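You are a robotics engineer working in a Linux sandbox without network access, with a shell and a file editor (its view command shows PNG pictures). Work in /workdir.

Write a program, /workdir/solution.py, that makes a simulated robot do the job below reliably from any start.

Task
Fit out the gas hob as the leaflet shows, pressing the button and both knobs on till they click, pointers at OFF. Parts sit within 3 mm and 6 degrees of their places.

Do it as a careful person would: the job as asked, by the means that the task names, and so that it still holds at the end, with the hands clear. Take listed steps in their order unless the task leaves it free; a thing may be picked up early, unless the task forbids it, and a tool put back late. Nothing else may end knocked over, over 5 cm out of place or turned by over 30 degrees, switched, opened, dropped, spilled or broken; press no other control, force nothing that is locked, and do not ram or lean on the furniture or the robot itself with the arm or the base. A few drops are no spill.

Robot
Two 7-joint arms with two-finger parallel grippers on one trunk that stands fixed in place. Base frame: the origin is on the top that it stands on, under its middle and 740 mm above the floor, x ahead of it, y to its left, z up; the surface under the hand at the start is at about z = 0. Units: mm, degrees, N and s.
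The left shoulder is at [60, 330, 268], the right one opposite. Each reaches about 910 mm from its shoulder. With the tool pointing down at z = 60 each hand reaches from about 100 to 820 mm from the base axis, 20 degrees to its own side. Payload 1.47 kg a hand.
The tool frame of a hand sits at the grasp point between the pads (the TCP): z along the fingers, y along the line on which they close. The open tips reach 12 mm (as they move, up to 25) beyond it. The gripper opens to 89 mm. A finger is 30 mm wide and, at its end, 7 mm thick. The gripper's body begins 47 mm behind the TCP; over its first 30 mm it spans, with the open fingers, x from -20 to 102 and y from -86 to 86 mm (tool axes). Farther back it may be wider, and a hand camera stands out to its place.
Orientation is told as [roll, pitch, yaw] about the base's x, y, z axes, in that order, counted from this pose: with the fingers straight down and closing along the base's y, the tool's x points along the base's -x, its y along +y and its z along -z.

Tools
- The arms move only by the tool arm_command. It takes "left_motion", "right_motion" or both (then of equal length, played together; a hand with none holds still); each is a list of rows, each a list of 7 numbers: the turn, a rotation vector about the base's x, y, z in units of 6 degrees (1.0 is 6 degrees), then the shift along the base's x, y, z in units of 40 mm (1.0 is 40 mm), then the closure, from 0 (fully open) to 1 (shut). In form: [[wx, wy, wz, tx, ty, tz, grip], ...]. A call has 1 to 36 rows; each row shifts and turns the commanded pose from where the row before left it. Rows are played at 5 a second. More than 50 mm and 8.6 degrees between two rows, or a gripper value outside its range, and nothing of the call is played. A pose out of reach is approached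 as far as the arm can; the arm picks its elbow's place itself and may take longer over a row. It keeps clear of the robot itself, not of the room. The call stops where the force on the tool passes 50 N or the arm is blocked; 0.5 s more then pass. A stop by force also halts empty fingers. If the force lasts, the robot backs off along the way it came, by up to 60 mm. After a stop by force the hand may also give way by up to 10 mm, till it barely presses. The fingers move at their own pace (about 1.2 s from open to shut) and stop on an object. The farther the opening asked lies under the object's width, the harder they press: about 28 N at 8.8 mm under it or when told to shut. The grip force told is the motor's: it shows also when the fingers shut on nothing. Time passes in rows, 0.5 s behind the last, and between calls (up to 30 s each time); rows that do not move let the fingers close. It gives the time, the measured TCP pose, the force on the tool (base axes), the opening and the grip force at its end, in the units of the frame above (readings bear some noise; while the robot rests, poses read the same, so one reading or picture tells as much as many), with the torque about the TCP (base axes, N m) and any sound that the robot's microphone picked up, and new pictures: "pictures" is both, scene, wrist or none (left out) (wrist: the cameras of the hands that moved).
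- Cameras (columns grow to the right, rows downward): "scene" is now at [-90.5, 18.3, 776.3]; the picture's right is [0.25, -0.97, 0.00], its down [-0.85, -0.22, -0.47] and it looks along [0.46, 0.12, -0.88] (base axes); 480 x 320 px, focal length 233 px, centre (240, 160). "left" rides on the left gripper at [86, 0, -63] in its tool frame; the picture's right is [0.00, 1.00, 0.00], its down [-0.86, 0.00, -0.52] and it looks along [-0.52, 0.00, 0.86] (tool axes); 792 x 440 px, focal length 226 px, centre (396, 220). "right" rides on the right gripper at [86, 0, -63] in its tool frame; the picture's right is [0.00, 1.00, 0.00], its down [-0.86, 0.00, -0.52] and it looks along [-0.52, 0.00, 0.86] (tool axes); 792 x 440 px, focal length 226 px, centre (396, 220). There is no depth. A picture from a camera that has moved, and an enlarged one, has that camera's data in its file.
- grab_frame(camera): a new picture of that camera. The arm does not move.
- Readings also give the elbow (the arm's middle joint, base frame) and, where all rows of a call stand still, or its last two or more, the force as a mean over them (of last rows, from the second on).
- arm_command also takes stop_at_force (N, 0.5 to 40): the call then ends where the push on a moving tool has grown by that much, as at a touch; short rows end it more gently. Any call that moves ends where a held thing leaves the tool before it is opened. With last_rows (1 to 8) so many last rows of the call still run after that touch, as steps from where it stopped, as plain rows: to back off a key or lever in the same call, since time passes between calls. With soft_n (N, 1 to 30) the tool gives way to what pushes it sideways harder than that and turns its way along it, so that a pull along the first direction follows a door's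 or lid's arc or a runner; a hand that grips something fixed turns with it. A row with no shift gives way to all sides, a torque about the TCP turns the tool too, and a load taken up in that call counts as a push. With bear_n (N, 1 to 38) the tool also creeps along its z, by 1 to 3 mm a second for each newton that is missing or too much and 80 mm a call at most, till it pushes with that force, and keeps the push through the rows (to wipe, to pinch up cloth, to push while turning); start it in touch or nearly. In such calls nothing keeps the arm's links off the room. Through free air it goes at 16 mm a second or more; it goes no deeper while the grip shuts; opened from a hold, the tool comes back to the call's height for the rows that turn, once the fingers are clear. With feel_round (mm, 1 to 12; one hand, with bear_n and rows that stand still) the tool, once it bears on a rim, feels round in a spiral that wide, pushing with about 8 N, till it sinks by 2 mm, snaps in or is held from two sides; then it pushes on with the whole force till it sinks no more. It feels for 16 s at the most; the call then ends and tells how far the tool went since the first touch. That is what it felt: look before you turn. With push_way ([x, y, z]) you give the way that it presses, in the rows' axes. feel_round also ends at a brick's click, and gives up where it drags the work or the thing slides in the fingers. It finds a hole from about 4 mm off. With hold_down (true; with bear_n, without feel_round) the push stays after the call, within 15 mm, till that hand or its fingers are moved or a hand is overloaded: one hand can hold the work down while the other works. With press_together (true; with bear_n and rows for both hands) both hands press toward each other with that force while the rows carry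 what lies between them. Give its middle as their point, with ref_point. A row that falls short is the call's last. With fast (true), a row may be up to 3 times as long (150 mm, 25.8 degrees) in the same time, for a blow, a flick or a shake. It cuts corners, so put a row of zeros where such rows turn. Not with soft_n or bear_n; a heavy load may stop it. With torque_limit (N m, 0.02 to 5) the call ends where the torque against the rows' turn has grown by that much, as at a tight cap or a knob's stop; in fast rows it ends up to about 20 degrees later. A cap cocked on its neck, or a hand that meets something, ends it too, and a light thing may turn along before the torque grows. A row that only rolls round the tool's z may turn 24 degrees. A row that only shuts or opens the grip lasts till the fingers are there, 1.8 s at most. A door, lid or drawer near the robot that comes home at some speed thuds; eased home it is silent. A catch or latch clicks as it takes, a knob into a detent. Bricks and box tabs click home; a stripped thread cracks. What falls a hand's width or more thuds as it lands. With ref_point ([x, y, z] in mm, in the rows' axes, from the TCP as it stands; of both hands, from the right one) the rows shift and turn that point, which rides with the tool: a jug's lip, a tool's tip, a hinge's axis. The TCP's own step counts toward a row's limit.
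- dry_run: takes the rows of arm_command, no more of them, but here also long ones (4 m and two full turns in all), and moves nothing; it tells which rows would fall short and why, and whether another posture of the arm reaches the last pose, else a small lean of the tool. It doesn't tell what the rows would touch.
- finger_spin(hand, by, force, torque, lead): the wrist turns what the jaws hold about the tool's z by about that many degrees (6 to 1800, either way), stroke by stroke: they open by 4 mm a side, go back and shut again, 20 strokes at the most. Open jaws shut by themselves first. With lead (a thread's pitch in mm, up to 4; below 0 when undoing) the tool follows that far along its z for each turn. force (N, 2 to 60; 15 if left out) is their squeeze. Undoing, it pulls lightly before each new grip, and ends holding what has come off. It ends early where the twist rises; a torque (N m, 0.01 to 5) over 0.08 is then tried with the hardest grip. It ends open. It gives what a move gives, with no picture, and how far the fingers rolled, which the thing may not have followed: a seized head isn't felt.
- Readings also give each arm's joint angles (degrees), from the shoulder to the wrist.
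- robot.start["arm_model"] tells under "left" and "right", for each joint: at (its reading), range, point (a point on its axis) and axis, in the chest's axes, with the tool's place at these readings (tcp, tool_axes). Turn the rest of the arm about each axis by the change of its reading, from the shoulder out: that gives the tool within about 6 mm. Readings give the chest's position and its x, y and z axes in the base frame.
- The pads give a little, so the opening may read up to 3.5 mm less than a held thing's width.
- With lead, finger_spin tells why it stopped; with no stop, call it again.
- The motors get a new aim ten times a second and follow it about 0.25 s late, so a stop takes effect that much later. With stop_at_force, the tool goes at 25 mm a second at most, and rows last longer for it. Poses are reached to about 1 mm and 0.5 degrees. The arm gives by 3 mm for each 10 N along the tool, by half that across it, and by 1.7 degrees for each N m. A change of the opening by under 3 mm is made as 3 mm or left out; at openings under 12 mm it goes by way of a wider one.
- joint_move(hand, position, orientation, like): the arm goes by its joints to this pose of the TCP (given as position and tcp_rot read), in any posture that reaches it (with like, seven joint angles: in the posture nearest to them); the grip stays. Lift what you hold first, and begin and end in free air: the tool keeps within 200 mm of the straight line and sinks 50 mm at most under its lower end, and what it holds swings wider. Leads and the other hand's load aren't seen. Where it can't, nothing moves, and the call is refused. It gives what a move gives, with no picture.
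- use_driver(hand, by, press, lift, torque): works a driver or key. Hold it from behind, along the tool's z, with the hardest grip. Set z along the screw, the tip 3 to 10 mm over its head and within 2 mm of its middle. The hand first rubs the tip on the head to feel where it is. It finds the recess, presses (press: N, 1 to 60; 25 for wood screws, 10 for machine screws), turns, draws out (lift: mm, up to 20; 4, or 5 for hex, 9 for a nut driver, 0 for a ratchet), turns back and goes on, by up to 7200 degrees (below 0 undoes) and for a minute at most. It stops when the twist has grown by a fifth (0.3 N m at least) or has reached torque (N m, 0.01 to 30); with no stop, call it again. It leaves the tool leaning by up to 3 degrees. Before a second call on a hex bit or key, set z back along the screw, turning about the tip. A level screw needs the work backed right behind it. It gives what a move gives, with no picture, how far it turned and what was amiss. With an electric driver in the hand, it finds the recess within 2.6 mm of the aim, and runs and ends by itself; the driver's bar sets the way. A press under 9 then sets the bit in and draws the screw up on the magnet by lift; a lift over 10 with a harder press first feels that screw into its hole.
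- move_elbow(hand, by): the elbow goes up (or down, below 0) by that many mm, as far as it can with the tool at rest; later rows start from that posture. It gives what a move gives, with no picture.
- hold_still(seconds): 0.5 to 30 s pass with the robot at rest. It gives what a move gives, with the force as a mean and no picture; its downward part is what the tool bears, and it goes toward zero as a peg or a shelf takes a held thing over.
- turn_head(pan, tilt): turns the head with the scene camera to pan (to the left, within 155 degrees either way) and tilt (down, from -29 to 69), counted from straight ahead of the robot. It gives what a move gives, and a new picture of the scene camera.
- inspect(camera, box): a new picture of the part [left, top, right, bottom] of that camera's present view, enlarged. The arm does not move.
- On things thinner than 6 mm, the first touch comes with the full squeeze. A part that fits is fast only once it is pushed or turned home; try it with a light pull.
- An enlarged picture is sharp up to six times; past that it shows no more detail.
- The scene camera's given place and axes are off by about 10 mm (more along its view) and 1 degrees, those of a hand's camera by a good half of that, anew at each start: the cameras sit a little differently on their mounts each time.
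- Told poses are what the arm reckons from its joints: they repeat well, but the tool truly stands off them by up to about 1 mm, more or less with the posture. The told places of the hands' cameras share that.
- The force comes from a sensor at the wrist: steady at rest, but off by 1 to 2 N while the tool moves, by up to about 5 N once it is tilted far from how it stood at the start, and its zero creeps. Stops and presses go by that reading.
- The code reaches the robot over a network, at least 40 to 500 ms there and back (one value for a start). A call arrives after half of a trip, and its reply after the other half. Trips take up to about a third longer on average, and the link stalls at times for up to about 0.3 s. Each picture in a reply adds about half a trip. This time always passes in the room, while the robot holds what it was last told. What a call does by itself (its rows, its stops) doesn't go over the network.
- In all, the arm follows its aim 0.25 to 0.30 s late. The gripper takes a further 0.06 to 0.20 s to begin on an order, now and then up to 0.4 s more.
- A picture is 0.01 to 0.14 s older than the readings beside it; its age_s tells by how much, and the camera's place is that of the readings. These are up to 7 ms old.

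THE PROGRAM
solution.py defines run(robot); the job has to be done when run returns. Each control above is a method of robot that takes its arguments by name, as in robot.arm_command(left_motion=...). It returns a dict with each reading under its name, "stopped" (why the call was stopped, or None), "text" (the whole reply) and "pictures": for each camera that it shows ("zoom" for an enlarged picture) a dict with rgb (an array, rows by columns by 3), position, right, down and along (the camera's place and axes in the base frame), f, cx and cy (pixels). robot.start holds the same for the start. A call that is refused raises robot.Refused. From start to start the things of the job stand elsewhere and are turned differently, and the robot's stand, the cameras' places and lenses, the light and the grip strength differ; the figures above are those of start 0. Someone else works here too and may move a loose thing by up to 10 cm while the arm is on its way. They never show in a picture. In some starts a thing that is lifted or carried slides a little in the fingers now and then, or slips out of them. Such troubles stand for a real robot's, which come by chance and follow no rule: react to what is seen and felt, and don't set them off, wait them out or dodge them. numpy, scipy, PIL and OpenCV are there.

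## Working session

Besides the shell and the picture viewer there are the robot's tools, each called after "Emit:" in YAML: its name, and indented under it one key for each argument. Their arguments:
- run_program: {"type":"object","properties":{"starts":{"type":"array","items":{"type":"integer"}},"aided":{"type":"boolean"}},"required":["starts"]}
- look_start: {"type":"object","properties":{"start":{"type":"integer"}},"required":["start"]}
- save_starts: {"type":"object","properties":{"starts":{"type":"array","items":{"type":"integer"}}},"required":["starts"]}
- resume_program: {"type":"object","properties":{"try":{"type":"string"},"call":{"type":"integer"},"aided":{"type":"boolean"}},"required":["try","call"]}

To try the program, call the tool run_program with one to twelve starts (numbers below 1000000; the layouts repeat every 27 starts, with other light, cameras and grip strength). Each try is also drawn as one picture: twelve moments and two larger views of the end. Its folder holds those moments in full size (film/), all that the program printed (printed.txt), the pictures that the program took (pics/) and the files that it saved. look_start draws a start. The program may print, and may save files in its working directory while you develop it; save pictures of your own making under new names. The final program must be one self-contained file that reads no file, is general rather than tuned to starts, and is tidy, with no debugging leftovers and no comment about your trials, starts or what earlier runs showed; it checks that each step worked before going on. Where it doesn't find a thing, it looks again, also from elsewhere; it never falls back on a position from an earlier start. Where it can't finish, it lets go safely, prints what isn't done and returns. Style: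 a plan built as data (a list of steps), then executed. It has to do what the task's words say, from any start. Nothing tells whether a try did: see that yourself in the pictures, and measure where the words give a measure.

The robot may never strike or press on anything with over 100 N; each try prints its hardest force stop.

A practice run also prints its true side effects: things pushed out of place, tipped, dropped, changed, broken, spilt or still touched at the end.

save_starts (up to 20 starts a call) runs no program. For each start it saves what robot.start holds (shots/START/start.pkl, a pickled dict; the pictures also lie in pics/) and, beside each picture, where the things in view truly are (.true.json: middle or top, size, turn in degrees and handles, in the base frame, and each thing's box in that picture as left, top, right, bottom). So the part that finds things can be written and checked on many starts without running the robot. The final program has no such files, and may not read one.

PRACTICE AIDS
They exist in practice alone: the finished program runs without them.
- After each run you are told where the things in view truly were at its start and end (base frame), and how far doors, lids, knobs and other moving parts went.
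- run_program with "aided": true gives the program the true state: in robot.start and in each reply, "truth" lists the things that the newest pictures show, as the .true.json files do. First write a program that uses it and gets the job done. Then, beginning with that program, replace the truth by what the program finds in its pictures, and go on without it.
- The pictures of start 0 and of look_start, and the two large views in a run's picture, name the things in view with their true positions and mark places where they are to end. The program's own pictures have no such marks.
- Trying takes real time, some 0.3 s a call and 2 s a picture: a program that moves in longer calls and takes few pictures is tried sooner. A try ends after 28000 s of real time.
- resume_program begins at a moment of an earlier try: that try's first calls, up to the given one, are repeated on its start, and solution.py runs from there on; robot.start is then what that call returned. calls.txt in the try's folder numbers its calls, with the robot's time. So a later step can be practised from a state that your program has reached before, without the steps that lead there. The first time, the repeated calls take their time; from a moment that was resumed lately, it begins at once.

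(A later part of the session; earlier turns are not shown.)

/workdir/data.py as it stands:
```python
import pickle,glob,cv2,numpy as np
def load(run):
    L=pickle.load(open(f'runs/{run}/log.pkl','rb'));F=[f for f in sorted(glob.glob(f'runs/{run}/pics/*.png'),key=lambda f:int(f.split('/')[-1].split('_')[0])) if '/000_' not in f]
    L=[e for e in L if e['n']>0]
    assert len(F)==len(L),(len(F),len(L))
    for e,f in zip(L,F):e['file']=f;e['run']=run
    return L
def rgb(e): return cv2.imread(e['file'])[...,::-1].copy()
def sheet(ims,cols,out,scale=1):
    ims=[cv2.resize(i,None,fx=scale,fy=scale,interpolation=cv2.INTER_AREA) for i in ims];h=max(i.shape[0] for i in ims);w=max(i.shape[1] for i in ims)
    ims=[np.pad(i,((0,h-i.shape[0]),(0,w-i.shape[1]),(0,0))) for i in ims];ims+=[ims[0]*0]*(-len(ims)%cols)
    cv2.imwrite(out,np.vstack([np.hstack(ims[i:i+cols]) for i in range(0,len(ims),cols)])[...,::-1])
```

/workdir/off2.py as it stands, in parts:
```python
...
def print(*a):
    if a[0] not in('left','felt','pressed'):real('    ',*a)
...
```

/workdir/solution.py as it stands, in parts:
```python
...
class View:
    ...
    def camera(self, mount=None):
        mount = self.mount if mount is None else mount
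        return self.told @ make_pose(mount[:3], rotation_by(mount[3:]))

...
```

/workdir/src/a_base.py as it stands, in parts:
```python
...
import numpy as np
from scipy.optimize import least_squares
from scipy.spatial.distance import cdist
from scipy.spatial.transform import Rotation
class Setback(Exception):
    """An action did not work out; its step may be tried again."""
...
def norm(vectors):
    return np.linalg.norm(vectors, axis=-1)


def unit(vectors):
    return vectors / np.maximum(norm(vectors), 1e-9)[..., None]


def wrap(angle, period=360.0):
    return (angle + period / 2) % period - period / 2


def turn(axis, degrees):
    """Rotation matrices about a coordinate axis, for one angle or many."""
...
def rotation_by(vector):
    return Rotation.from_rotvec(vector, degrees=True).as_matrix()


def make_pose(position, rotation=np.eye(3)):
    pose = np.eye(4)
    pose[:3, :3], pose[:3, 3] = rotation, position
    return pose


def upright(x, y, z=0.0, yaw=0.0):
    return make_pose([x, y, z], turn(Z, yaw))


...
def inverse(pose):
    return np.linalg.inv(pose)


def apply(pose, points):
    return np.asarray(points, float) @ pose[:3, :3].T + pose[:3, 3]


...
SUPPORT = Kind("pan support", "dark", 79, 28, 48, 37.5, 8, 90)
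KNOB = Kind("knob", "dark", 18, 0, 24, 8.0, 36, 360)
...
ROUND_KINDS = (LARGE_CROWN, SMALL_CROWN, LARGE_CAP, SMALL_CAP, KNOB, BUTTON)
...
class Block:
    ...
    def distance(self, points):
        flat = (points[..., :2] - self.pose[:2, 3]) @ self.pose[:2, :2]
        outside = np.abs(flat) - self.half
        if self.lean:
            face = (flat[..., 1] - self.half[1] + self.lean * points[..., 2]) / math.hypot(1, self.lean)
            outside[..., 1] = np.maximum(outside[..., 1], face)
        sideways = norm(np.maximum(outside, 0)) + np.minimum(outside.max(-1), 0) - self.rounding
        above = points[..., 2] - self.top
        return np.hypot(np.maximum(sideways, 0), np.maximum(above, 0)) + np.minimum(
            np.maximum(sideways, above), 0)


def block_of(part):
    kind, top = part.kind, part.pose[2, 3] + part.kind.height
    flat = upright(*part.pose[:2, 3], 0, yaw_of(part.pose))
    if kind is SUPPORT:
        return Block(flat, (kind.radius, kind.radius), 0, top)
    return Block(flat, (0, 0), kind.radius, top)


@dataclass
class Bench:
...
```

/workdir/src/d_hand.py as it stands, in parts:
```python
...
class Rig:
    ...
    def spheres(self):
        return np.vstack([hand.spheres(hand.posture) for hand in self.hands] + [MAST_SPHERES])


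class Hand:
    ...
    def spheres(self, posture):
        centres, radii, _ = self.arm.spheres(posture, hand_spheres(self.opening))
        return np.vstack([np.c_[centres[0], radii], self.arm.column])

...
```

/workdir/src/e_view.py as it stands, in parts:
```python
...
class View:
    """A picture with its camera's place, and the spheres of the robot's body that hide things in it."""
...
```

Emit:
run_program:
  starts: [2701,5402,8103,10804,13505,16206,18907,21608,24309]
  aided: true

```text
start 2701: the program ran to its end; ended at 99 s after 50 calls; force stops 0; side effects: none; picture: runs/020_start2701/film.png
truly, at the start (base frame, mm): gas hob middle [342.0, 125.0, 33.0], turned -77.0 degrees; large burner cap middle [211.0, 608.0, 8.0], turned -59.0 degrees; pan support middle [506.0, 504.0, 24.0], turned -162.0 degrees; small burner crown middle [145.0, -29.0, 10.0], turned -19.0 degrees; small burner cap middle [300.0, -378.0, 8.0], turned -126.0 degrees; pan support middle [583.0, -255.0, 24.0], turned 38.0 degrees; hob knob middle [217.0, 438.0, 12.0], turned 3.0 degrees; hob knob middle [363.0, -173.0, 12.0], turned -106.0 degrees; spark button middle [195.0, -191.0, 9.0], turned -24.0 degrees; gas hob leaflet middle [652.0, 141.0, 133.0], turned -91.0 degrees
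truly, at the end (base frame, mm): gas hob middle [342.0, 125.0, 33.0], turned -77.0 degrees; pan support middle [506.0, 504.0, 24.0], turned -162.0 degrees; small burner crown middle [145.0, -29.0, 10.0], turned -19.0 degrees; small burner cap middle [300.0, -378.0, 8.0], turned -126.0 degrees; pan support middle [583.0, -255.0, 24.0], turned 38.0 degrees; hob knob middle [217.0, 438.0, 12.0], turned 3.0 degrees; hob knob middle [363.0, -173.0, 12.0], turned -106.0 degrees; spark button middle [195.0, -191.0, 9.0], turned -24.0 degrees; gas hob leaflet middle [652.0, 141.0, 133.0], turned -91.0 degrees

start 5402: the program ran to its end; ended at 97 s after 52 calls; force stops 0; side effects: none; picture: runs/020_start5402/film.png
truly, at the start (base frame, mm): gas hob middle [304.0, 141.0, 33.0], turned -83.0 degrees; large burner crown middle [202.0, 571.0, 10.0], turned -91.0 degrees; large burner cap middle [247.0, 434.0, 8.0], turned 63.0 degrees; pan support middle [439.0, 532.0, 24.0], turned -51.0 degrees; small burner crown middle [98.0, 111.0, 10.0], turned 38.0 degrees; small burner cap middle [92.0, -172.0, 8.0], turned 50.0 degrees; pan support middle [592.0, -166.0, 24.0], turned 102.0 degrees; hob knob middle [123.0, 232.0, 12.0], turned 135.0 degrees; hob knob middle [284.0, -175.0, 12.0], turned 105.0 degrees; spark button middle [436.0, -180.0, 9.0], turned 111.0 degrees; gas hob leaflet middle [614.0, 209.0, 133.0], turned -84.0 degrees
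truly, at the end (base frame, mm): gas hob middle [304.0, 141.0, 33.0], turned -83.0 degrees; large burner cap middle [247.0, 434.0, 8.0], turned 63.0 degrees; pan support middle [439.0, 532.0, 24.0], turned -51.0 degrees; small burner crown middle [98.0, 111.0, 10.0], turned 38.0 degrees; small burner cap middle [92.0, -172.0, 8.0], turned 50.0 degrees; pan support middle [592.0, -166.0, 24.0], turned 102.0 degrees; hob knob middle [123.0, 232.0, 12.0], turned 135.0 degrees; hob knob middle [284.0, -175.0, 12.0], turned 105.0 degrees; spark button middle [436.0, -180.0, 9.0], turned 111.0 degrees; gas hob leaflet middle [614.0, 209.0, 133.0], turned -84.0 degrees

start 8103: the program ran to its end; ended at 117 s after 53 calls; force stops 0; side effects: none; picture: runs/020_start8103/film.png
truly, at the start (base frame, mm): gas hob middle [324.0, 105.0, 33.0], turned -86.0 degrees; large burner cap middle [56.0, 133.0, 8.0], turned 143.0 degrees; pan support middle [487.0, 480.0, 24.0], turned -148.0 degrees; small burner crown middle [93.0, -127.0, 10.0], turned -85.0 degrees; small burner cap middle [218.0, -255.0, 8.0], turned -90.0 degrees; pan support middle [482.0, -246.0, 24.0], turned 110.0 degrees; hob knob middle [156.0, 258.0, 12.0], turned -71.0 degrees; hob knob middle [332.0, -268.0, 12.0], turned -31.0 degrees; spark button middle [239.0, -200.0, 9.0], turned -22.0 degrees; gas hob leaflet middle [659.0, 106.0, 133.0], turned -91.0 degrees
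truly, at the end (base frame, mm): gas hob middle [324.0, 105.0, 33.0], turned -86.0 degrees; large burner cap middle [56.0, 133.0, 8.0], turned 143.0 degrees; pan support middle [487.0, 480.0, 24.0], turned -148.0 degrees; small burner crown middle [93.0, -127.0, 10.0], turned -85.0 degrees; small burner cap middle [218.0, -255.0, 8.0], turned -90.0 degrees; pan support middle [482.0, -246.0, 24.0], turned 110.0 degrees; hob knob middle [156.0, 258.0, 12.0], turned -71.0 degrees; hob knob middle [332.0, -268.0, 12.0], turned -31.0 degrees; spark button middle [239.0, -200.0, 9.0], turned -22.0 degrees; gas hob leaflet middle [659.0, 106.0, 133.0], turned -91.0 degrees

start 10804: the program ran to its end; ended at 110 s after 58 calls; force stops 0; side effects: none; picture: runs/020_start10804/film.png
truly, at the start (base frame, mm): gas hob middle [385.0, 406.0, 33.0], turned -129.0 degrees; large burner crown middle [430.0, 737.0, 10.0], turned 108.0 degrees; large burner cap middle [548.0, 644.0, 8.0], turned 140.0 degrees; pan support middle [825.0, 486.0, 24.0], turned -115.0 degrees; small burner crown middle [105.0, 203.0, 10.0], turned 154.0 degrees; small burner cap middle [356.0, 70.0, 8.0], turned -89.0 degrees; pan support middle [290.0, -97.0, 24.0], turned 106.0 degrees; hob knob middle [326.0, 625.0, 12.0], turned -37.0 degrees; hob knob middle [167.0, 81.0, 12.0], turned 154.0 degrees; spark button middle [49.0, 94.0, 9.0], turned 2.0 degrees; gas hob leaflet middle [662.0, 196.0, 133.0], turned -130.0 degrees
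truly, at the end (base frame, mm): gas hob middle [385.0, 406.0, 33.0], turned -129.0 degrees; large burner cap middle [548.0, 644.0, 8.0], turned 140.0 degrees; pan support middle [825.0, 486.0, 24.0], turned -115.0 degrees; small burner crown middle [105.0, 203.0, 10.0], turned 154.0 degrees; small burner cap middle [356.0, 70.0, 8.0], turned -89.0 degrees; pan support middle [290.0, -97.0, 24.0], turned 106.0 degrees; hob knob middle [326.0, 625.0, 12.0], turned -37.0 degrees; hob knob middle [167.0, 81.0, 12.0], turned 154.0 degrees; spark button middle [49.0, 94.0, 9.0], turned 2.0 degrees; gas hob leaflet middle [662.0, 196.0, 133.0], turned -130.0 degrees

start 13505: the program ran to its end; ended at 109 s after 52 calls; force stops 0; side effects: none; picture: runs/020_start13505/film.png
truly, at the start (base frame, mm): gas hob middle [284.0, 265.0, 33.0], turned -93.0 degrees; large burner crown middle [216.0, 675.0, 10.0], turned -29.0 degrees; large burner cap middle [34.0, 571.0, 8.0], turned 158.0 degrees; pan support middle [405.0, 615.0, 24.0], turned -115.0 degrees; small burner crown middle [68.0, 183.0, 10.0], turned -56.0 degrees; small burner cap middle [172.0, -5.0, 8.0], turned -88.0 degrees; pan support middle [411.0, -122.0, 24.0], turned -113.0 degrees; hob knob middle [91.0, 459.0, 12.0], turned 168.0 degrees; hob knob middle [66.0, 93.0, 12.0], turned -108.0 degrees; spark button middle [230.0, -111.0, 9.0], turned -31.0 degrees; gas hob leaflet middle [563.0, 224.0, 133.0], turned -79.0 degrees
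truly, at the end (base frame, mm): gas hob middle [284.0, 265.0, 33.0], turned -93.0 degrees; pan support middle [405.0, 615.0, 24.0], turned -115.0 degrees; small burner crown middle [68.0, 183.0, 10.0], turned -56.0 degrees; small burner cap middle [172.0, -5.0, 8.0], turned -88.0 degrees; pan support middle [411.0, -122.0, 24.0], turned -113.0 degrees; hob knob middle [66.0, 93.0, 12.0], turned -108.0 degrees; spark button middle [230.0, -111.0, 9.0], turned -31.0 degrees; gas hob leaflet middle [563.0, 224.0, 133.0], turned -79.0 degrees

start 16206: the program ran to its end; ended at 94 s after 54 calls; force stops 0; side effects: none; picture: runs/020_start16206/film.png
truly, at the start (base frame, mm): gas hob middle [523.0, 310.0, 33.0], turned -141.0 degrees; large burner crown middle [335.0, 415.0, 10.0], turned -88.0 degrees; large burner cap middle [722.0, 611.0, 8.0], turned 86.0 degrees; pan support middle [934.0, 402.0, 24.0], turned 137.0 degrees; small burner crown middle [124.0, 127.0, 10.0], turned 108.0 degrees; small burner cap middle [249.0, 324.0, 8.0], turned -118.0 degrees; pan support middle [250.0, -69.0, 24.0], turned -60.0 degrees; hob knob middle [733.0, 274.0, 12.0], turned 137.0 degrees; hob knob middle [266.0, 191.0, 12.0], turned 77.0 degrees; spark button middle [149.0, 356.0, 9.0], turned -70.0 degrees; gas hob leaflet middle [747.0, 76.0, 133.0], turned -139.0 degrees
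truly, at the end (base frame, mm): gas hob middle [523.0, 310.0, 33.0], turned -141.0 degrees; large burner crown middle [335.0, 415.0, 10.0], turned -88.0 degrees; large burner cap middle [722.0, 611.0, 8.0], turned 86.0 degrees; pan support middle [934.0, 402.0, 24.0], turned 137.0 degrees; small burner crown middle [124.0, 127.0, 10.0], turned 108.0 degrees; small burner cap middle [249.0, 324.0, 8.0], turned -118.0 degrees; pan support middle [250.0, -69.0, 24.0], turned -60.0 degrees; hob knob middle [733.0, 274.0, 12.0], turned 137.0 degrees; hob knob middle [266.0, 191.0, 12.0], turned 77.0 degrees; gas hob leaflet middle [747.0, 76.0, 133.0], turned -139.0 degrees

start 18907: the program ran to its end; ended at 8 s after 3 calls; force stops 0; side effects: none; picture: runs/020_start18907/film.png
truly, at the start (base frame, mm): gas hob middle [469.0, -329.0, 33.0], turned 53.0 degrees; large burner crown middle [304.0, -223.0, 10.0], turned -137.0 degrees; large burner cap middle [121.0, -51.0, 8.0], turned 107.0 degrees; pan support middle [343.0, 177.0, 24.0], turned 164.0 degrees; small burner crown middle [655.0, -658.0, 10.0], turned 2.0 degrees; small burner cap middle [725.0, -501.0, 8.0], turned -78.0 degrees; pan support middle [832.0, -328.0, 24.0], turned -31.0 degrees; hob knob middle [236.0, -80.0, 12.0], turned 66.0 degrees; hob knob middle [594.0, -476.0, 12.0], turned -122.0 degrees; spark button middle [635.0, -439.0, 9.0], turned -13.0 degrees; gas hob leaflet middle [676.0, -2.0, 133.0], turned -40.0 degrees
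truly, at the end (base frame, mm): gas hob middle [469.0, -329.0, 33.0], turned 53.0 degrees; large burner crown middle [304.0, -223.0, 10.0], turned -137.0 degrees; large burner cap middle [121.0, -51.0, 8.0], turned 107.0 degrees; pan support middle [343.0, 177.0, 24.0], turned 164.0 degrees; small burner crown middle [655.0, -658.0, 10.0], turned 2.0 degrees; small burner cap middle [725.0, -501.0, 8.0], turned -78.0 degrees; pan support middle [832.0, -328.0, 24.0], turned -31.0 degrees; hob knob middle [236.0, -80.0, 12.0], turned 66.0 degrees; hob knob middle [594.0, -476.0, 12.0], turned -122.0 degrees; spark button middle [635.0, -439.0, 9.0], turned -13.0 degrees; gas hob leaflet middle [676.0, -2.0, 133.0], turned -40.0 degrees

start 21608: the program ran to its end; ended at 116 s after 52 calls; force stops 0; side effects: none; picture: runs/020_start21608/film.png
truly, at the start (base frame, mm): gas hob middle [305.0, 317.0, 33.0], turned -90.0 degrees; large burner crown middle [266.0, 650.0, 10.0], turned -176.0 degrees; large burner cap middle [90.0, 689.0, 8.0], turned -90.0 degrees; pan support middle [439.0, 676.0, 24.0], turned -107.0 degrees; small burner crown middle [37.0, 101.0, 10.0], turned -34.0 degrees; small burner cap middle [266.0, -40.0, 8.0], turned -20.0 degrees; pan support middle [476.0, -52.0, 24.0], turned 89.0 degrees; hob knob middle [272.0, 719.0, 12.0], turned 3.0 degrees; hob knob middle [134.0, 116.0, 12.0], turned 142.0 degrees; spark button middle [105.0, 45.0, 9.0], turned -82.0 degrees; gas hob leaflet middle [576.0, 321.0, 133.0], turned -93.0 degrees
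truly, at the end (base frame, mm): gas hob middle [305.0, 317.0, 33.0], turned -90.0 degrees; large burner crown middle [266.0, 650.0, 10.0], turned -176.0 degrees; pan support middle [439.0, 676.0, 24.0], turned -107.0 degrees; small burner crown middle [37.0, 101.0, 10.0], turned -34.0 degrees; small burner cap middle [266.0, -40.0, 8.0], turned -20.0 degrees; pan support middle [476.0, -52.0, 24.0], turned 89.0 degrees; hob knob middle [272.0, 719.0, 12.0], turned 3.0 degrees; hob knob middle [134.0, 116.0, 12.0], turned 142.0 degrees; spark button middle [105.0, 45.0, 9.0], turned -82.0 degrees; gas hob leaflet middle [576.0, 321.0, 133.0], turned -93.0 degrees

start 24309: the program ran to its end; ended at 99 s after 58 calls; force stops 0; side effects: none; picture: runs/020_start24309/film.png
truly, at the start (base frame, mm): gas hob middle [473.0, 312.0, 33.0], turned -134.0 degrees; large burner crown middle [312.0, 445.0, 10.0], turned 131.0 degrees; large burner cap middle [619.0, 647.0, 8.0], turned -36.0 degrees; pan support middle [789.0, 540.0, 24.0], turned 59.0 degrees; small burner crown middle [185.0, 306.0, 10.0], turned 62.0 degrees; small burner cap middle [95.0, 61.0, 8.0], turned -146.0 degrees; pan support middle [374.0, -90.0, 24.0], turned -168.0 degrees; hob knob middle [712.0, 332.0, 12.0], turned -3.0 degrees; hob knob middle [229.0, 90.0, 12.0], turned -180.0 degrees; spark button middle [312.0, 94.0, 9.0], turned 165.0 degrees; gas hob leaflet middle [728.0, 121.0, 133.0], turned -133.0 degrees
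truly, at the end (base frame, mm): gas hob middle [473.0, 312.0, 33.0], turned -134.0 degrees; large burner crown middle [312.0, 445.0, 10.0], turned 131.0 degrees; large burner cap middle [619.0, 647.0, 8.0], turned -36.0 degrees; pan support middle [789.0, 540.0, 24.0], turned 59.0 degrees; small burner crown middle [185.0, 306.0, 10.0], turned 62.0 degrees; small burner cap middle [95.0, 61.0, 8.0], turned -146.0 degrees; pan support middle [374.0, -90.0, 24.0], turned -168.0 degrees; hob knob middle [712.0, 332.0, 12.0], turned -3.0 degrees; hob knob middle [229.0, 90.0, 12.0], turned -180.0 degrees; spark button middle [312.0, 94.0, 9.0], turned 165.0 degrees; gas hob leaflet middle [728.0, 121.0, 133.0], turned -133.0 degrees
```

```bash
cd /workdir && cat runs/020_start18907/out.txt; python3 -c "
from data import *
import glob
ims=[]
for r in sorted(glob.glob('runs/020*')):
    L=load(r[5:]); ims+=[rgb(L[2])]+[cv2.resize(rgb(L[i]),None,fx=320/440,fy=320/440) if len(L)>i else rgb(L[0]) for i in (4,7)]
sheet(ims,6,'v/a.png',0.55)
"
```

```text
Traceback (most recent call last):
  File "solution.py", line 1307, in run
    _run(robot)
    ~~~~^^^^^^^
  File "solution.py", line 1315, in _run
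    f = Fitter(robot); f.eyes.survey()
                       ~~~~~~~~~~~~~^^
  File "solution.py", line 1210, in survey
    b.top, b.top_half = find_bench_top(self.head_sweep((-85, 85, 15)))
                        ~~~~~~~~~~~~~~^^^^^^^^^^^^^^^^^^^^^^^^^^^^^^^^
  File "solution.py", line 972, in find_bench_top
    raise Setback("the bench top is not in sight")
<run_path>.Setback: the bench top is not in sight

real s 8 cpu 1
```

View /workdir/v/a.png

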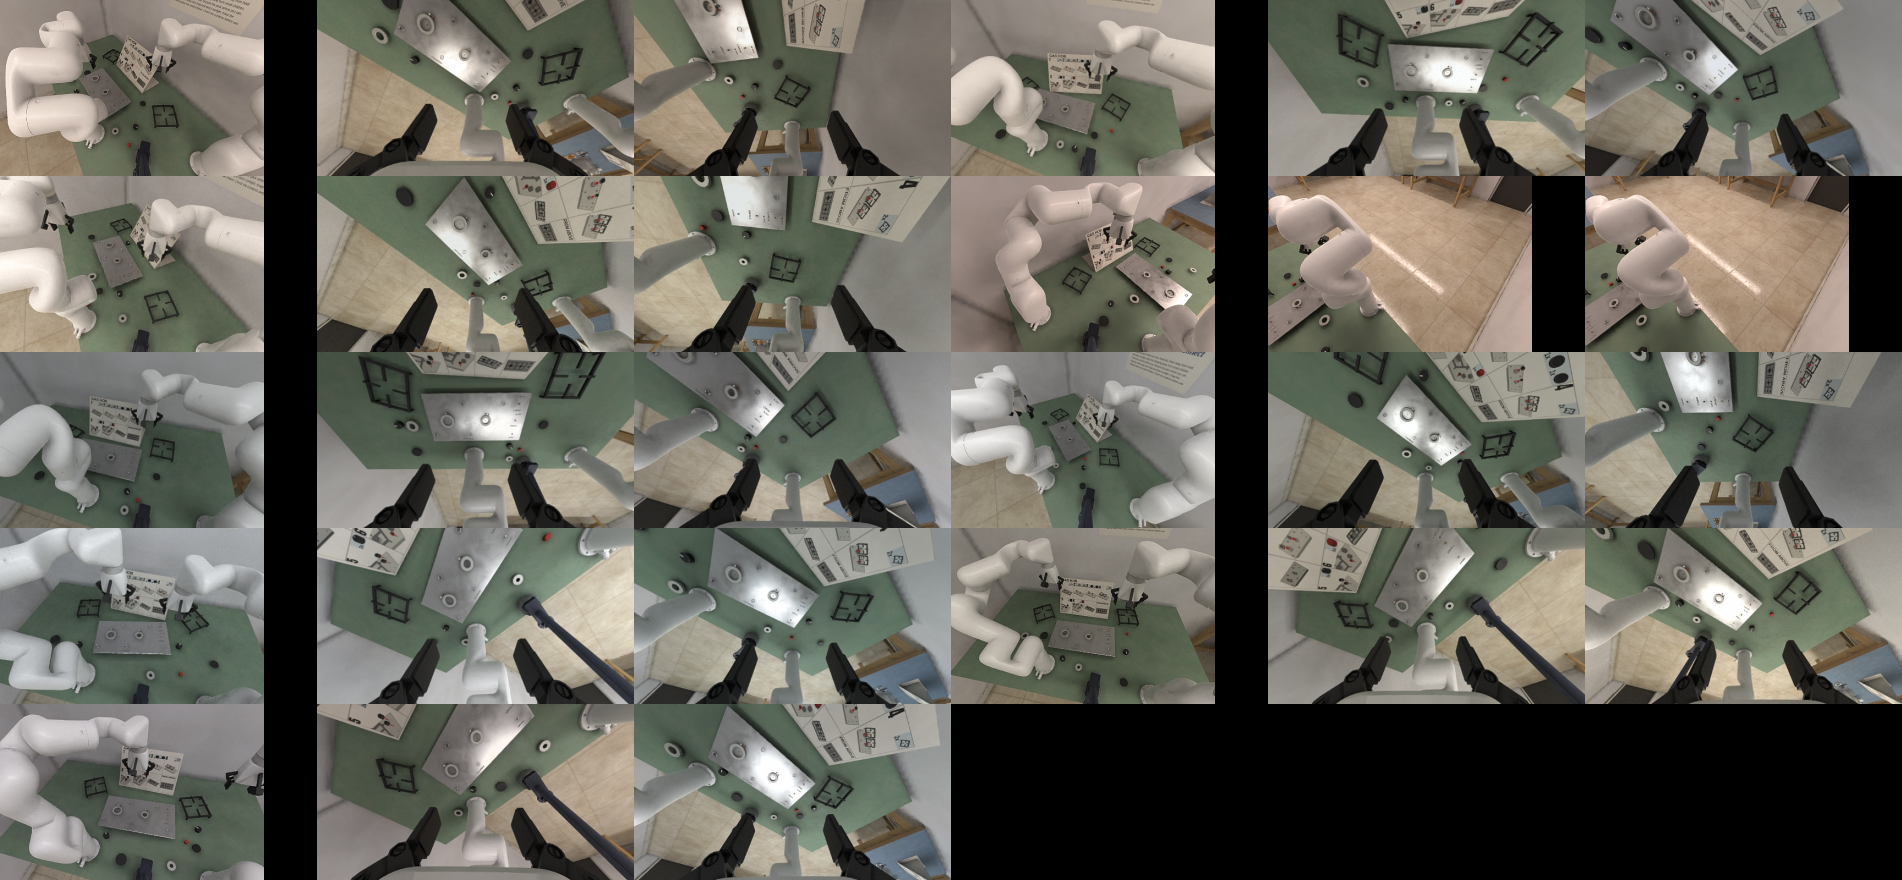

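```bash
cd /workdir && cat > p.py <<'EOF'
import glob,sys,time,os
os.environ['OMP_NUM_THREADS']='1'
exec(''.join(open(f).read() for f in sorted(glob.glob('/workdir/src/?_*.py'))))
from data import *
import lay
np.set_printoptions(precision=2,suppress=True,linewidth=170)
KINDS={k.name:k for k in ROUND_KINDS+(SUPPORT,)};KINDS['hob knob']=KNOB
def tpose(t): return upright(*t['centre'][:2],t['centre'][2]-t['size'][2]/2,t['yaw'])
def pic(e): return dict(e['picture'],rgb=rgb(e))
def runs(*pats): return [r[5:] for p in pats for r in sorted(glob.glob(f'runs/{p}*')) if os.path.exists(r+'/log.pkl')]
def startno(r): return int(r.split('start')[1])
EOF
cat > x.py <<'EOF'
from p import *
import matplotlib; matplotlib.use('Agg')
EOF
python3 x.py 2>&1 | tail -1
cat > x.py <<'EOF'
from p import *
rows=[]
for r in runs('020','017'):
    L=load(r);row=[]
    for cam in('scene','left','right'):
        im=np.zeros((110,600,3),'u1')
        for e in [e for e in L if e['camera']==cam]:
            v=View(pic(e),np.zeros(6),e['body']);g=v.greenness[v.brightness>np.log(45)]
            h=np.histogram(g,300,(-.2,.55))[0];h=np.sqrt(h/h.max())
            cv2.polylines(im,[np.c_[np.arange(300)*2,105-h*100].astype(int)],False,(255,255,255),1)
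        for x in(0,.13,.3):cv2.line(im,(int((x+.2)*800),0),(int((x+.2)*800),110),(255,0,0))
        cv2.putText(im,r[4:]+cam,(0,12),0,.45,(0,255,0));row.append(im)
    rows+=row
sheet(rows,3,'v/a.png')
EOF
python3 x.py
```

```text
ModuleNotFoundError: No module named 'matplotlib'
```

View /workdir/v/a.png

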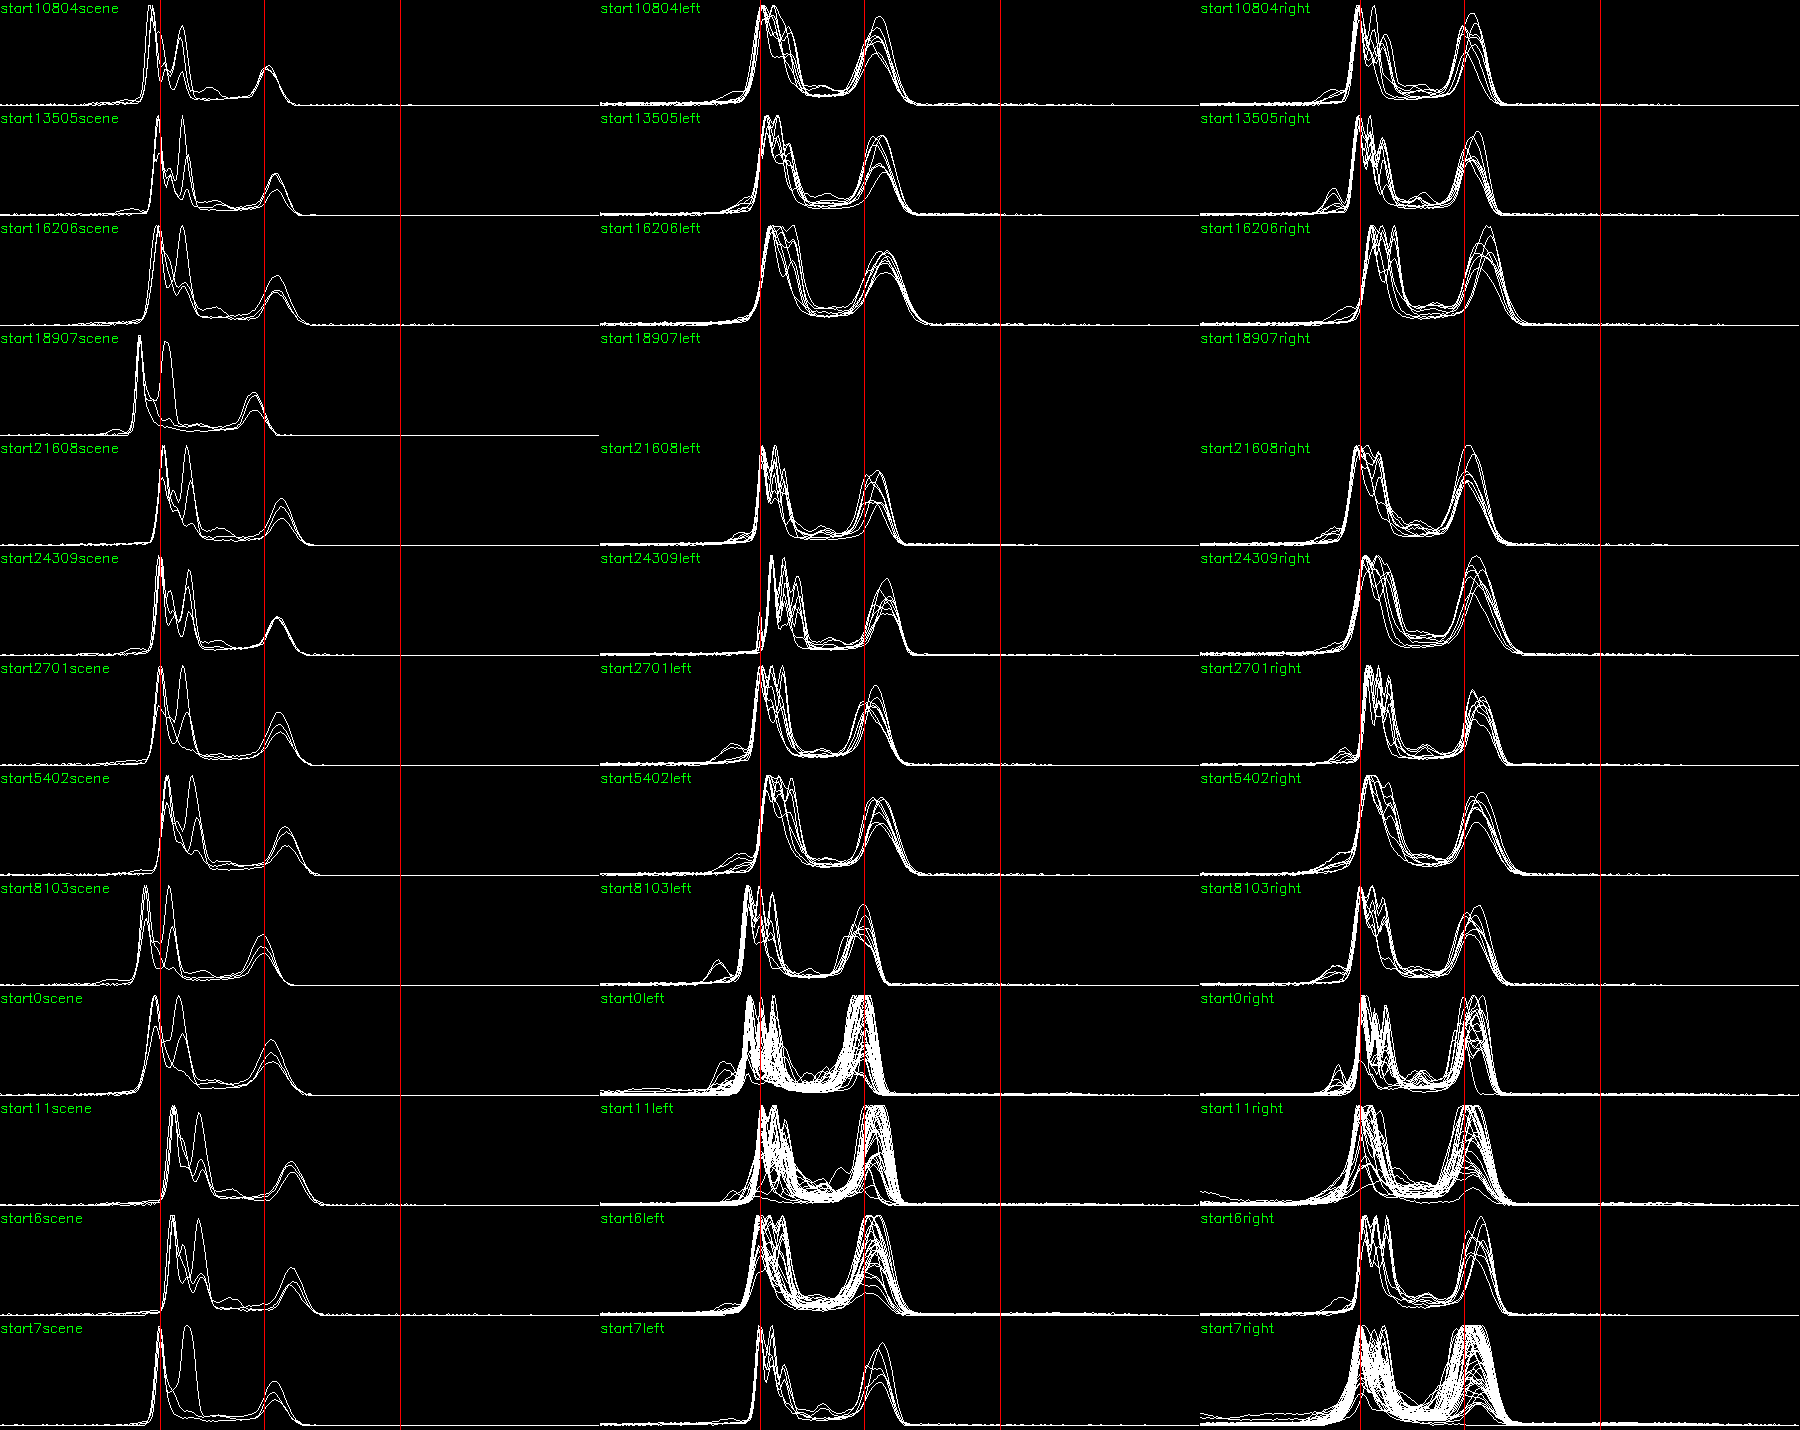

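```bash
cd /workdir && python3 -c "
from data import *
L=load('017_start0')
g=lambda i:np.clip(255*(rgb(L[i])/255)**.6,0,255).astype('u1')
sheet([g(i)[30:370,200:600] for i in (18,23,28,35,50,60)]+[g(40)[:,:400],g(40)[:,392:]],4,'v/a.png',1.2)
"
```

```text
(no output)
```

View /workdir/v/a.png

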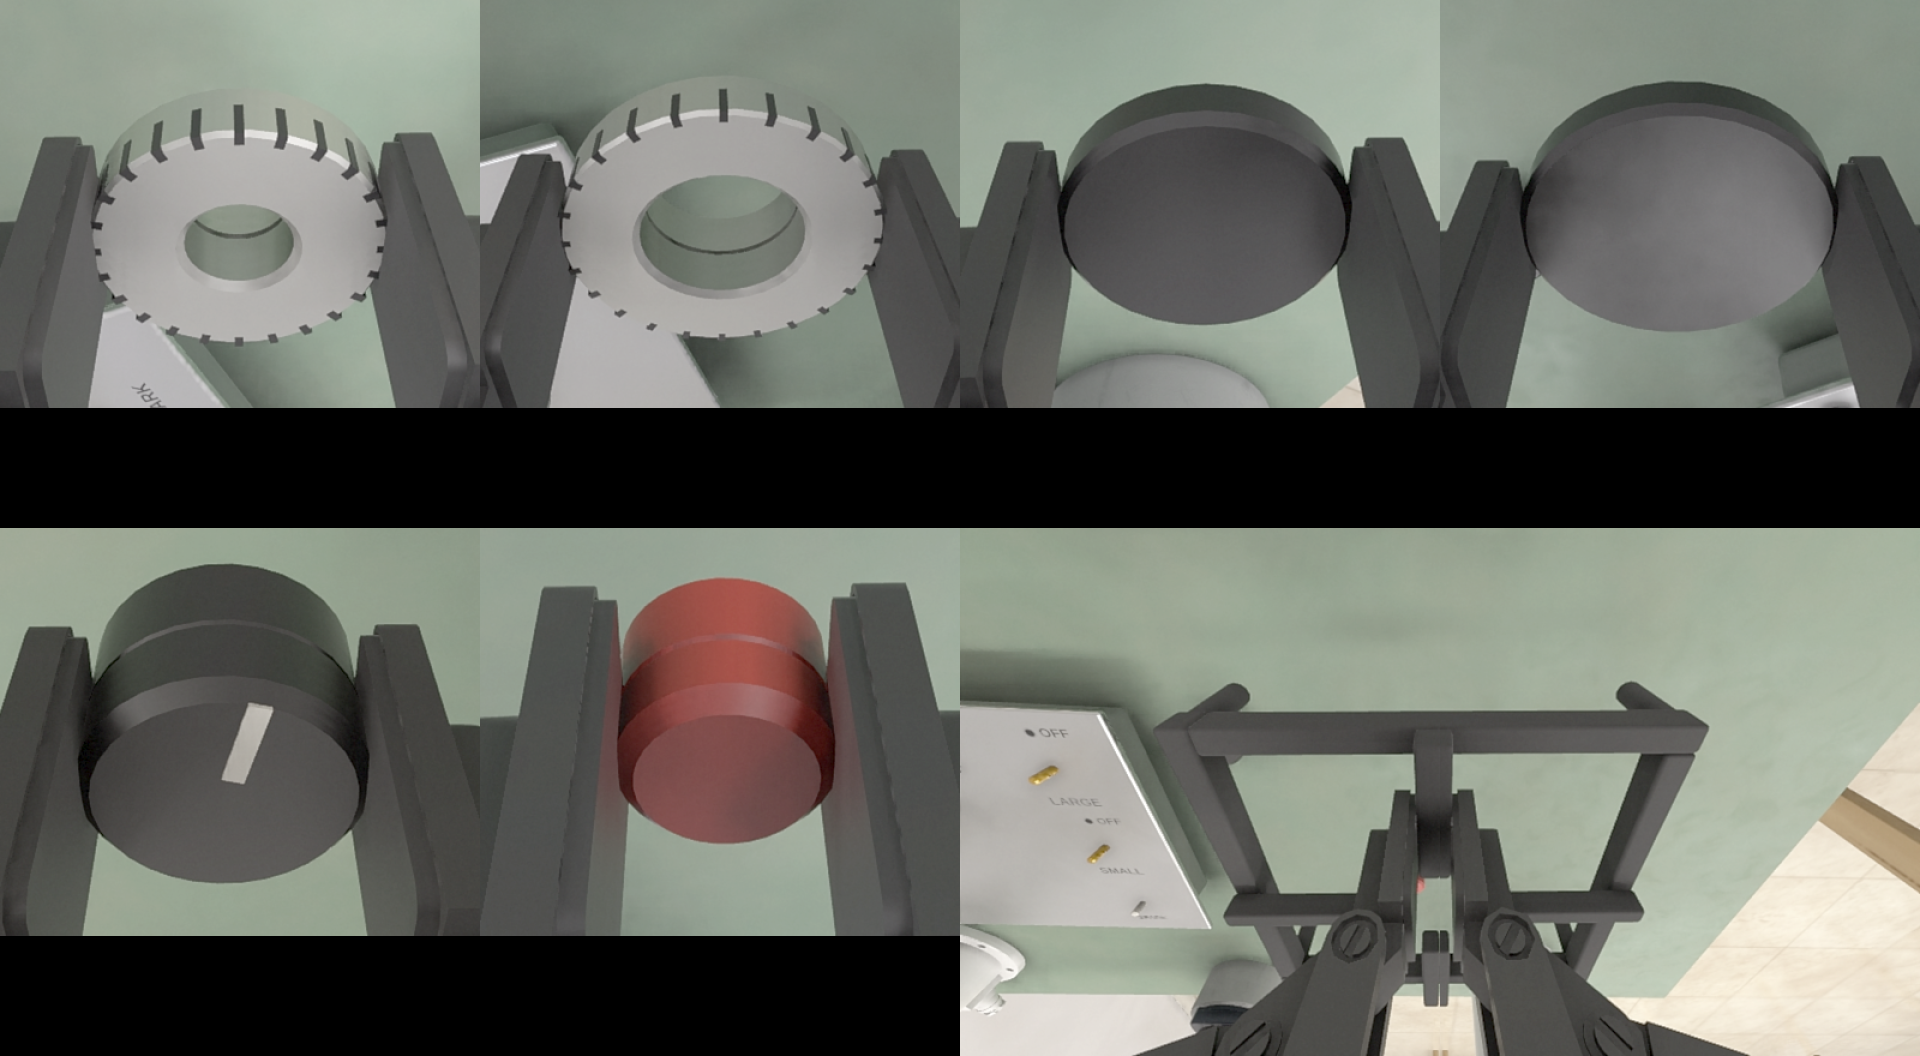

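```bash
cd /workdir && cat > src/e_view.py <<'EOF'
# ----------------------------------------------------------------------------------------------------
# Pictures

HAND_CAMERA = make_pose([86, 0, -63], turn(Y, -31.1) @ turn(Z, 90))     # in the tool's frame
GREY, GREEN, RED = np.array([[1 / 3, 1 / 3, 1 / 3], [-0.5, 1, -0.5], [1, -0.5, -0.5]], np.float32)
BENCH_GREEN = 0.14      # how much greener than grey the bench top is


def smoothed(picture):
    return cv2.GaussianBlur(np.asarray(picture["rgb"], np.float32), (0, 0), 0.7) + 8


class Camera:
    """What is learnt about one camera: its tint, and the shift and turn from its told place to the true one."""

    def __init__(self, picture):
        self.mount = np.zeros(6)
        colours = smoothed(picture).reshape(-1, 3)
        colours = colours[colours @ GREY > 50]
        counts, levels = np.histogram(np.log(colours) @ GREEN, 100, (-0.15, 0.35))
        counts = gaussian_filter1d(counts.astype(float), 1.5)
        pairs = counts * np.interp(levels[:-1] + BENCH_GREEN, levels[:-1], counts, right=0)
        self.balance = np.array([1, math.exp(-levels[np.argmax(pairs)]), 1], np.float32)


class View:
    """A picture, with the spheres (the robot's body) and the blocks that hide things in it."""

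    def __init__(self, picture, camera, spheres):
        self.camera, self.colours = camera, smoothed(picture) * camera.balance
        self.size = np.array(self.colours.shape[1::-1])
        self.focal, self.centre = picture["f"], np.array([picture["cx"], picture["cy"]]) - 0.5
        axes = np.stack([picture["right"], picture["down"], picture["along"]], 1)
        self.told = make_pose(picture["position"], axes)
        self.spheres = spheres[norm(spheres[:, :3] - picture["position"]) > spheres[:, 3] + 4]
        grey, greenness = self.colours @ GREY, np.log(self.colours) @ GREEN / BENCH_GREEN
        self.shade = grey / self.bench_level(grey, (greenness > 0.6) & (grey > 40))
        self.bench = np.clip(1.4 * greenness - 0.2, 0, 1) * np.clip(3 * self.shade - 1, 0, 1)
        self.free_depth = self.depth_map(self.spheres)

    def bench_level(self, grey, is_bench):
        """How bright the bench is round each pixel."""
        def spread(values):
            small = cv2.resize(values.astype(np.float32), tuple(self.size // 8), interpolation=cv2.INTER_AREA)
            return cv2.resize(cv2.GaussianBlur(small, (0, 0), self.focal / 60), tuple(self.size))
        overall = np.median(grey[is_bench] if is_bench.any() else grey)
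        return (spread(grey * is_bench) + 0.01 * overall) / (spread(is_bench) + 0.01)

    def depth_map(self, spheres, margin=2.0):
        """For every fourth pixel, how far the sight is free of these spheres."""
        rays, centres = unit(self.rays(level_grid((0, 0), self.size, 4, 0)[..., :2])), spheres[:, :3] - self.eye
        along = rays @ centres.T
        met = (along > 0) & (norm(centres) ** 2 - along ** 2 < (spheres[:, 3] + margin) ** 2)
        return np.where(met, along, 1e4).min(-1).astype(np.float32)

    def pose(self, mount=None):
        mount = self.camera.mount if mount is None else mount
        return self.told @ make_pose(mount[:3], rotation_by(mount[3:]))

    @property
    def eye(self):
        return self.pose()[:3, 3]

    def rays(self, pixels):
        pose = self.pose()
        return (pixels - self.centre) / self.focal @ pose[:3, :2].T + pose[:3, 2]

    def project(self, points, mount=None):
        pose = self.pose(mount)
        local = (points - pose[:3, 3]) @ pose[:3, :3]
        return self.centre + self.focal * local[..., :2] / np.maximum(local[..., 2:], 1e-3)

    def scale(self, points):
        """Pixels to the millimetre at these points."""
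        return self.focal / norm(points - self.eye)

    def shows(self, points, blocks=()):
        pixels = self.project(points)
        shown = ((pixels >= 2) & (pixels < self.size - 3)).all(-1)
        shown &= sample(self.free_depth, pixels / 4, cv2.INTER_NEAREST) > norm(points - self.eye)
        for block in blocks:
            shown &= ~block.hides(points, self.eye)
        return shown

    def at(self, channel, points):
        return sample(channel, self.project(points))


def sample(channel, pixels, how=cv2.INTER_LINEAR):
    grid = np.clip(pixels, -1e4, 1e4).astype(np.float32).reshape(len(pixels), -1, 2)
    values = cv2.remap(channel, grid, None, how, borderMode=cv2.BORDER_REPLICATE)
    return values.reshape(pixels.shape[:-1] + channel.shape[2:])


def level_grid(low, high, cell, z):
    """Points of a level grid; its first index runs along y and its second along x."""
    x, y = np.meshgrid(np.arange(low[0], high[0], cell), np.arange(low[1], high[1], cell))
    return np.stack([x, y, np.full(x.shape, float(z))], -1)


def find_bench_top(views):
    """The pose and the half sizes of the green bench top, whose far long edge runs along the wall."""
    grid = level_grid((-1500, -1700), (1700, 1700), 10, 0)
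    green = np.zeros(grid.shape[:2], bool)
    for view in views:
        near = norm(grid - view.eye) < 2.6 * view.eye[2]
        green |= near & view.shows(grid) & (view.at(view.bench, grid) > 0.7)
    green = cv2.morphologyEx(green.astype(np.uint8), cv2.MORPH_OPEN, np.ones((3, 3)))
    _, labels, stats, _ = cv2.connectedComponentsWithStats(green)
    points = grid[(green > 0) & (stats[labels, cv2.CC_STAT_AREA] > 150)]
    if len(points) < 2000:
        raise Setback("the bench top is not in sight")
    (x, y), sides, yaw = cv2.minAreaRect(points[:, :2].astype(np.float32))
    yaw = wrap(yaw + (90 if sides[0] < sides[1] else 0) - 90, 180) + 90
    return upright(x, y, 0, yaw), np.array([max(sides), min(sides)]) / 2


EOF
python3 - <<'EOF'
import re
s=open('/workdir/src/a_base.py').read()
s=s.replace("from scipy.optimize import least_squares\n","from scipy.ndimage import gaussian_filter1d\n")
s=s.replace('''            np.maximum(sideways, above), 0)

''','''            np.maximum(sideways, above), 0)

    def hides(self, points, eye, margin=3.0):
        """Whether the block, less its rounding, stands between the eye and the points."""
        faces = np.array([[1, 0, 0], [-1, 0, 0], [0, 1, self.lean], [0, -1, 0], [0, 0, 1]])
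        limits = np.r_[np.repeat(self.half, 2), self.top] + margin
        at_points, at_eye = (apply(inverse(self.pose), p) @ faces.T - limits for p in (points, eye))
        crossing = at_points / np.where(at_points == at_eye, 1e-9, at_points - at_eye)
        enters = np.where(at_points > 0, np.where(at_eye > 0, 2, crossing), 0).max(-1)
        return enters < np.where((at_points <= 0) & (at_eye > 0), crossing, 1).min(-1)

''',1)
open('/workdir/src/a_base.py','w').write(s)
EOF
cat > x.py <<'EOF'
from p import *
import pickle
for n in sorted(map(int,os.listdir('shots'))):
    s=pickle.load(open(f'shots/{n}/start.pkl','rb'));out=[]
    for k,p in s['pictures'].items():
        c=Camera(p);g=np.log(smoothed(p)*c.balance)@GREEN;g=g[smoothed(p)@GREY>50]
        out.append((round(-math.log(c.balance[1]),3),round(float(np.median(g[g>.09])),3),round(float((g>.09).mean()),2)))
    print(n,*out,[np.shape(p['rgb'])[:2]+(round(p['f']),) for p in s['pictures'].values()][:2])
EOF
python3 x.py
```

```text
0 (-0.005, 0.144, 0.33) (0.005, 0.141, 0.42) (-0.015, 0.146, 0.46) [(320, 480, 233), (440, 792, 226)]
1 (-0.0, 0.143, 0.34) (-0.0, 0.144, 0.43) (0.01, 0.145, 0.46) [(320, 480, 237), (440, 792, 226)]
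2 (0.01, 0.143, 0.37) (0.005, 0.14, 0.43) (-0.005, 0.145, 0.43) [(320, 480, 238), (440, 792, 226)]
3 (0.005, 0.143, 0.32) (-0.0, 0.142, 0.38) (0.015, 0.144, 0.43) [(320, 480, 223), (440, 792, 226)]
4 (-0.015, 0.146, 0.22) (0.02, 0.145, 0.41) (0.02, 0.143, 0.41) [(320, 480, 200), (440, 792, 226)]
5 (-0.01, 0.145, 0.3) (0.01, 0.138, 0.37) (-0.015, 0.143, 0.41) [(320, 480, 223), (440, 792, 226)]
6 (0.02, 0.145, 0.31) (0.01, 0.143, 0.44) (-0.0, 0.148, 0.36) [(320, 480, 247), (440, 792, 226)]
7 (-0.0, 0.144, 0.3) (0.01, 0.136, 0.32) (0.005, 0.139, 0.38) [(320, 480, 249), (440, 792, 226)]
8 (0.02, 0.149, 0.27) (0.02, 0.143, 0.35) (0.015, 0.144, 0.44) [(320, 480, 214), (440, 792, 226)]
9 (0.005, 0.143, 0.26) (-0.0, 0.143, 0.42) (-0.005, 0.145, 0.37) [(320, 480, 222), (440, 792, 226)]
10 (0.02, 0.148, 0.22) (0.02, 0.141, 0.35) (0.01, 0.145, 0.49) [(320, 480, 190), (440, 792, 226)]
11 (0.02, 0.143, 0.28) (-0.0, 0.143, 0.34) (0.005, 0.144, 0.33) [(320, 480, 229), (440, 792, 226)]
12 (0.01, 0.148, 0.29) (0.025, 0.142, 0.4) (0.01, 0.146, 0.37) [(320, 480, 226), (440, 792, 226)]
13 (0.015, 0.141, 0.26) (0.01, 0.141, 0.39) (0.01, 0.142, 0.46) [(320, 480, 200), (440, 792, 226)]
14 (0.02, 0.147, 0.37) (0.015, 0.142, 0.35) (0.005, 0.144, 0.43) [(320, 480, 249), (440, 792, 226)]
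15 (0.005, 0.14, 0.23) (0.005, 0.141, 0.41) (0.005, 0.141, 0.42) [(320, 480, 198), (440, 792, 226)]
16 (0.01, 0.142, 0.27) (0.01, 0.14, 0.43) (0.03, 0.143, 0.32) [(320, 480, 233), (440, 792, 226)]
17 (-0.015, 0.144, 0.22) (-0.005, 0.144, 0.39) (-0.005, 0.143, 0.31) [(320, 480, 191), (440, 792, 226)]
18 (0.01, 0.144, 0.28) (0.005, 0.143, 0.41) (0.015, 0.147, 0.44) [(320, 480, 225), (440, 792, 226)]
19 (0.01, 0.143, 0.21) (0.015, 0.141, 0.4) (0.01, 0.147, 0.28) [(320, 480, 180), (440, 792, 226)]
20 (-0.005, 0.143, 0.25) (-0.015, 0.138, 0.43) (0.01, 0.147, 0.4) [(320, 480, 209), (440, 792, 226)]
21 (0.01, 0.141, 0.24) (0.01, 0.138, 0.37) (0.02, 0.138, 0.45) [(320, 480, 219), (440, 792, 226)]
22 (0.02, 0.144, 0.35) (0.02, 0.143, 0.39) (0.015, 0.143, 0.4) [(320, 480, 242), (440, 792, 226)]
23 (0.02, 0.145, 0.31) (0.025, 0.144, 0.42) (0.02, 0.147, 0.39) [(320, 480, 232), (440, 792, 226)]
24 (-0.005, 0.141, 0.19) (-0.01, 0.144, 0.47) (-0.0, 0.144, 0.37) [(320, 480, 186), (440, 792, 226)]
25 (0.01, 0.146, 0.25) (-0.005, 0.145, 0.38) (-0.005, 0.144, 0.29) [(320, 480, 208), (440, 792, 226)]
26 (-0.005, 0.143, 0.27) (0.005, 0.139, 0.41) (-0.0, 0.146, 0.27) [(320, 480, 223), (440, 792, 226)]
27 (-0.0, 0.144, 0.31) (-0.005, 0.144, 0.38) (-0.0, 0.143, 0.48) [(320, 480, 224), (440, 792, 226)]
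31 (-0.01, 0.144, 0.31) (0.015, 0.141, 0.4) (-0.0, 0.146, 0.36) [(320, 480, 240), (440, 792, 226)]
54 (0.03, 0.142, 0.3) (0.01, 0.141, 0.41) (0.005, 0.145, 0.45) [(320, 480, 232), (440, 792, 226)]
1003 (-0.015, 0.141, 0.31) (-0.0, 0.146, 0.39) (-0.01, 0.147, 0.39) [(320, 480, 244), (440, 792, 226)]
```

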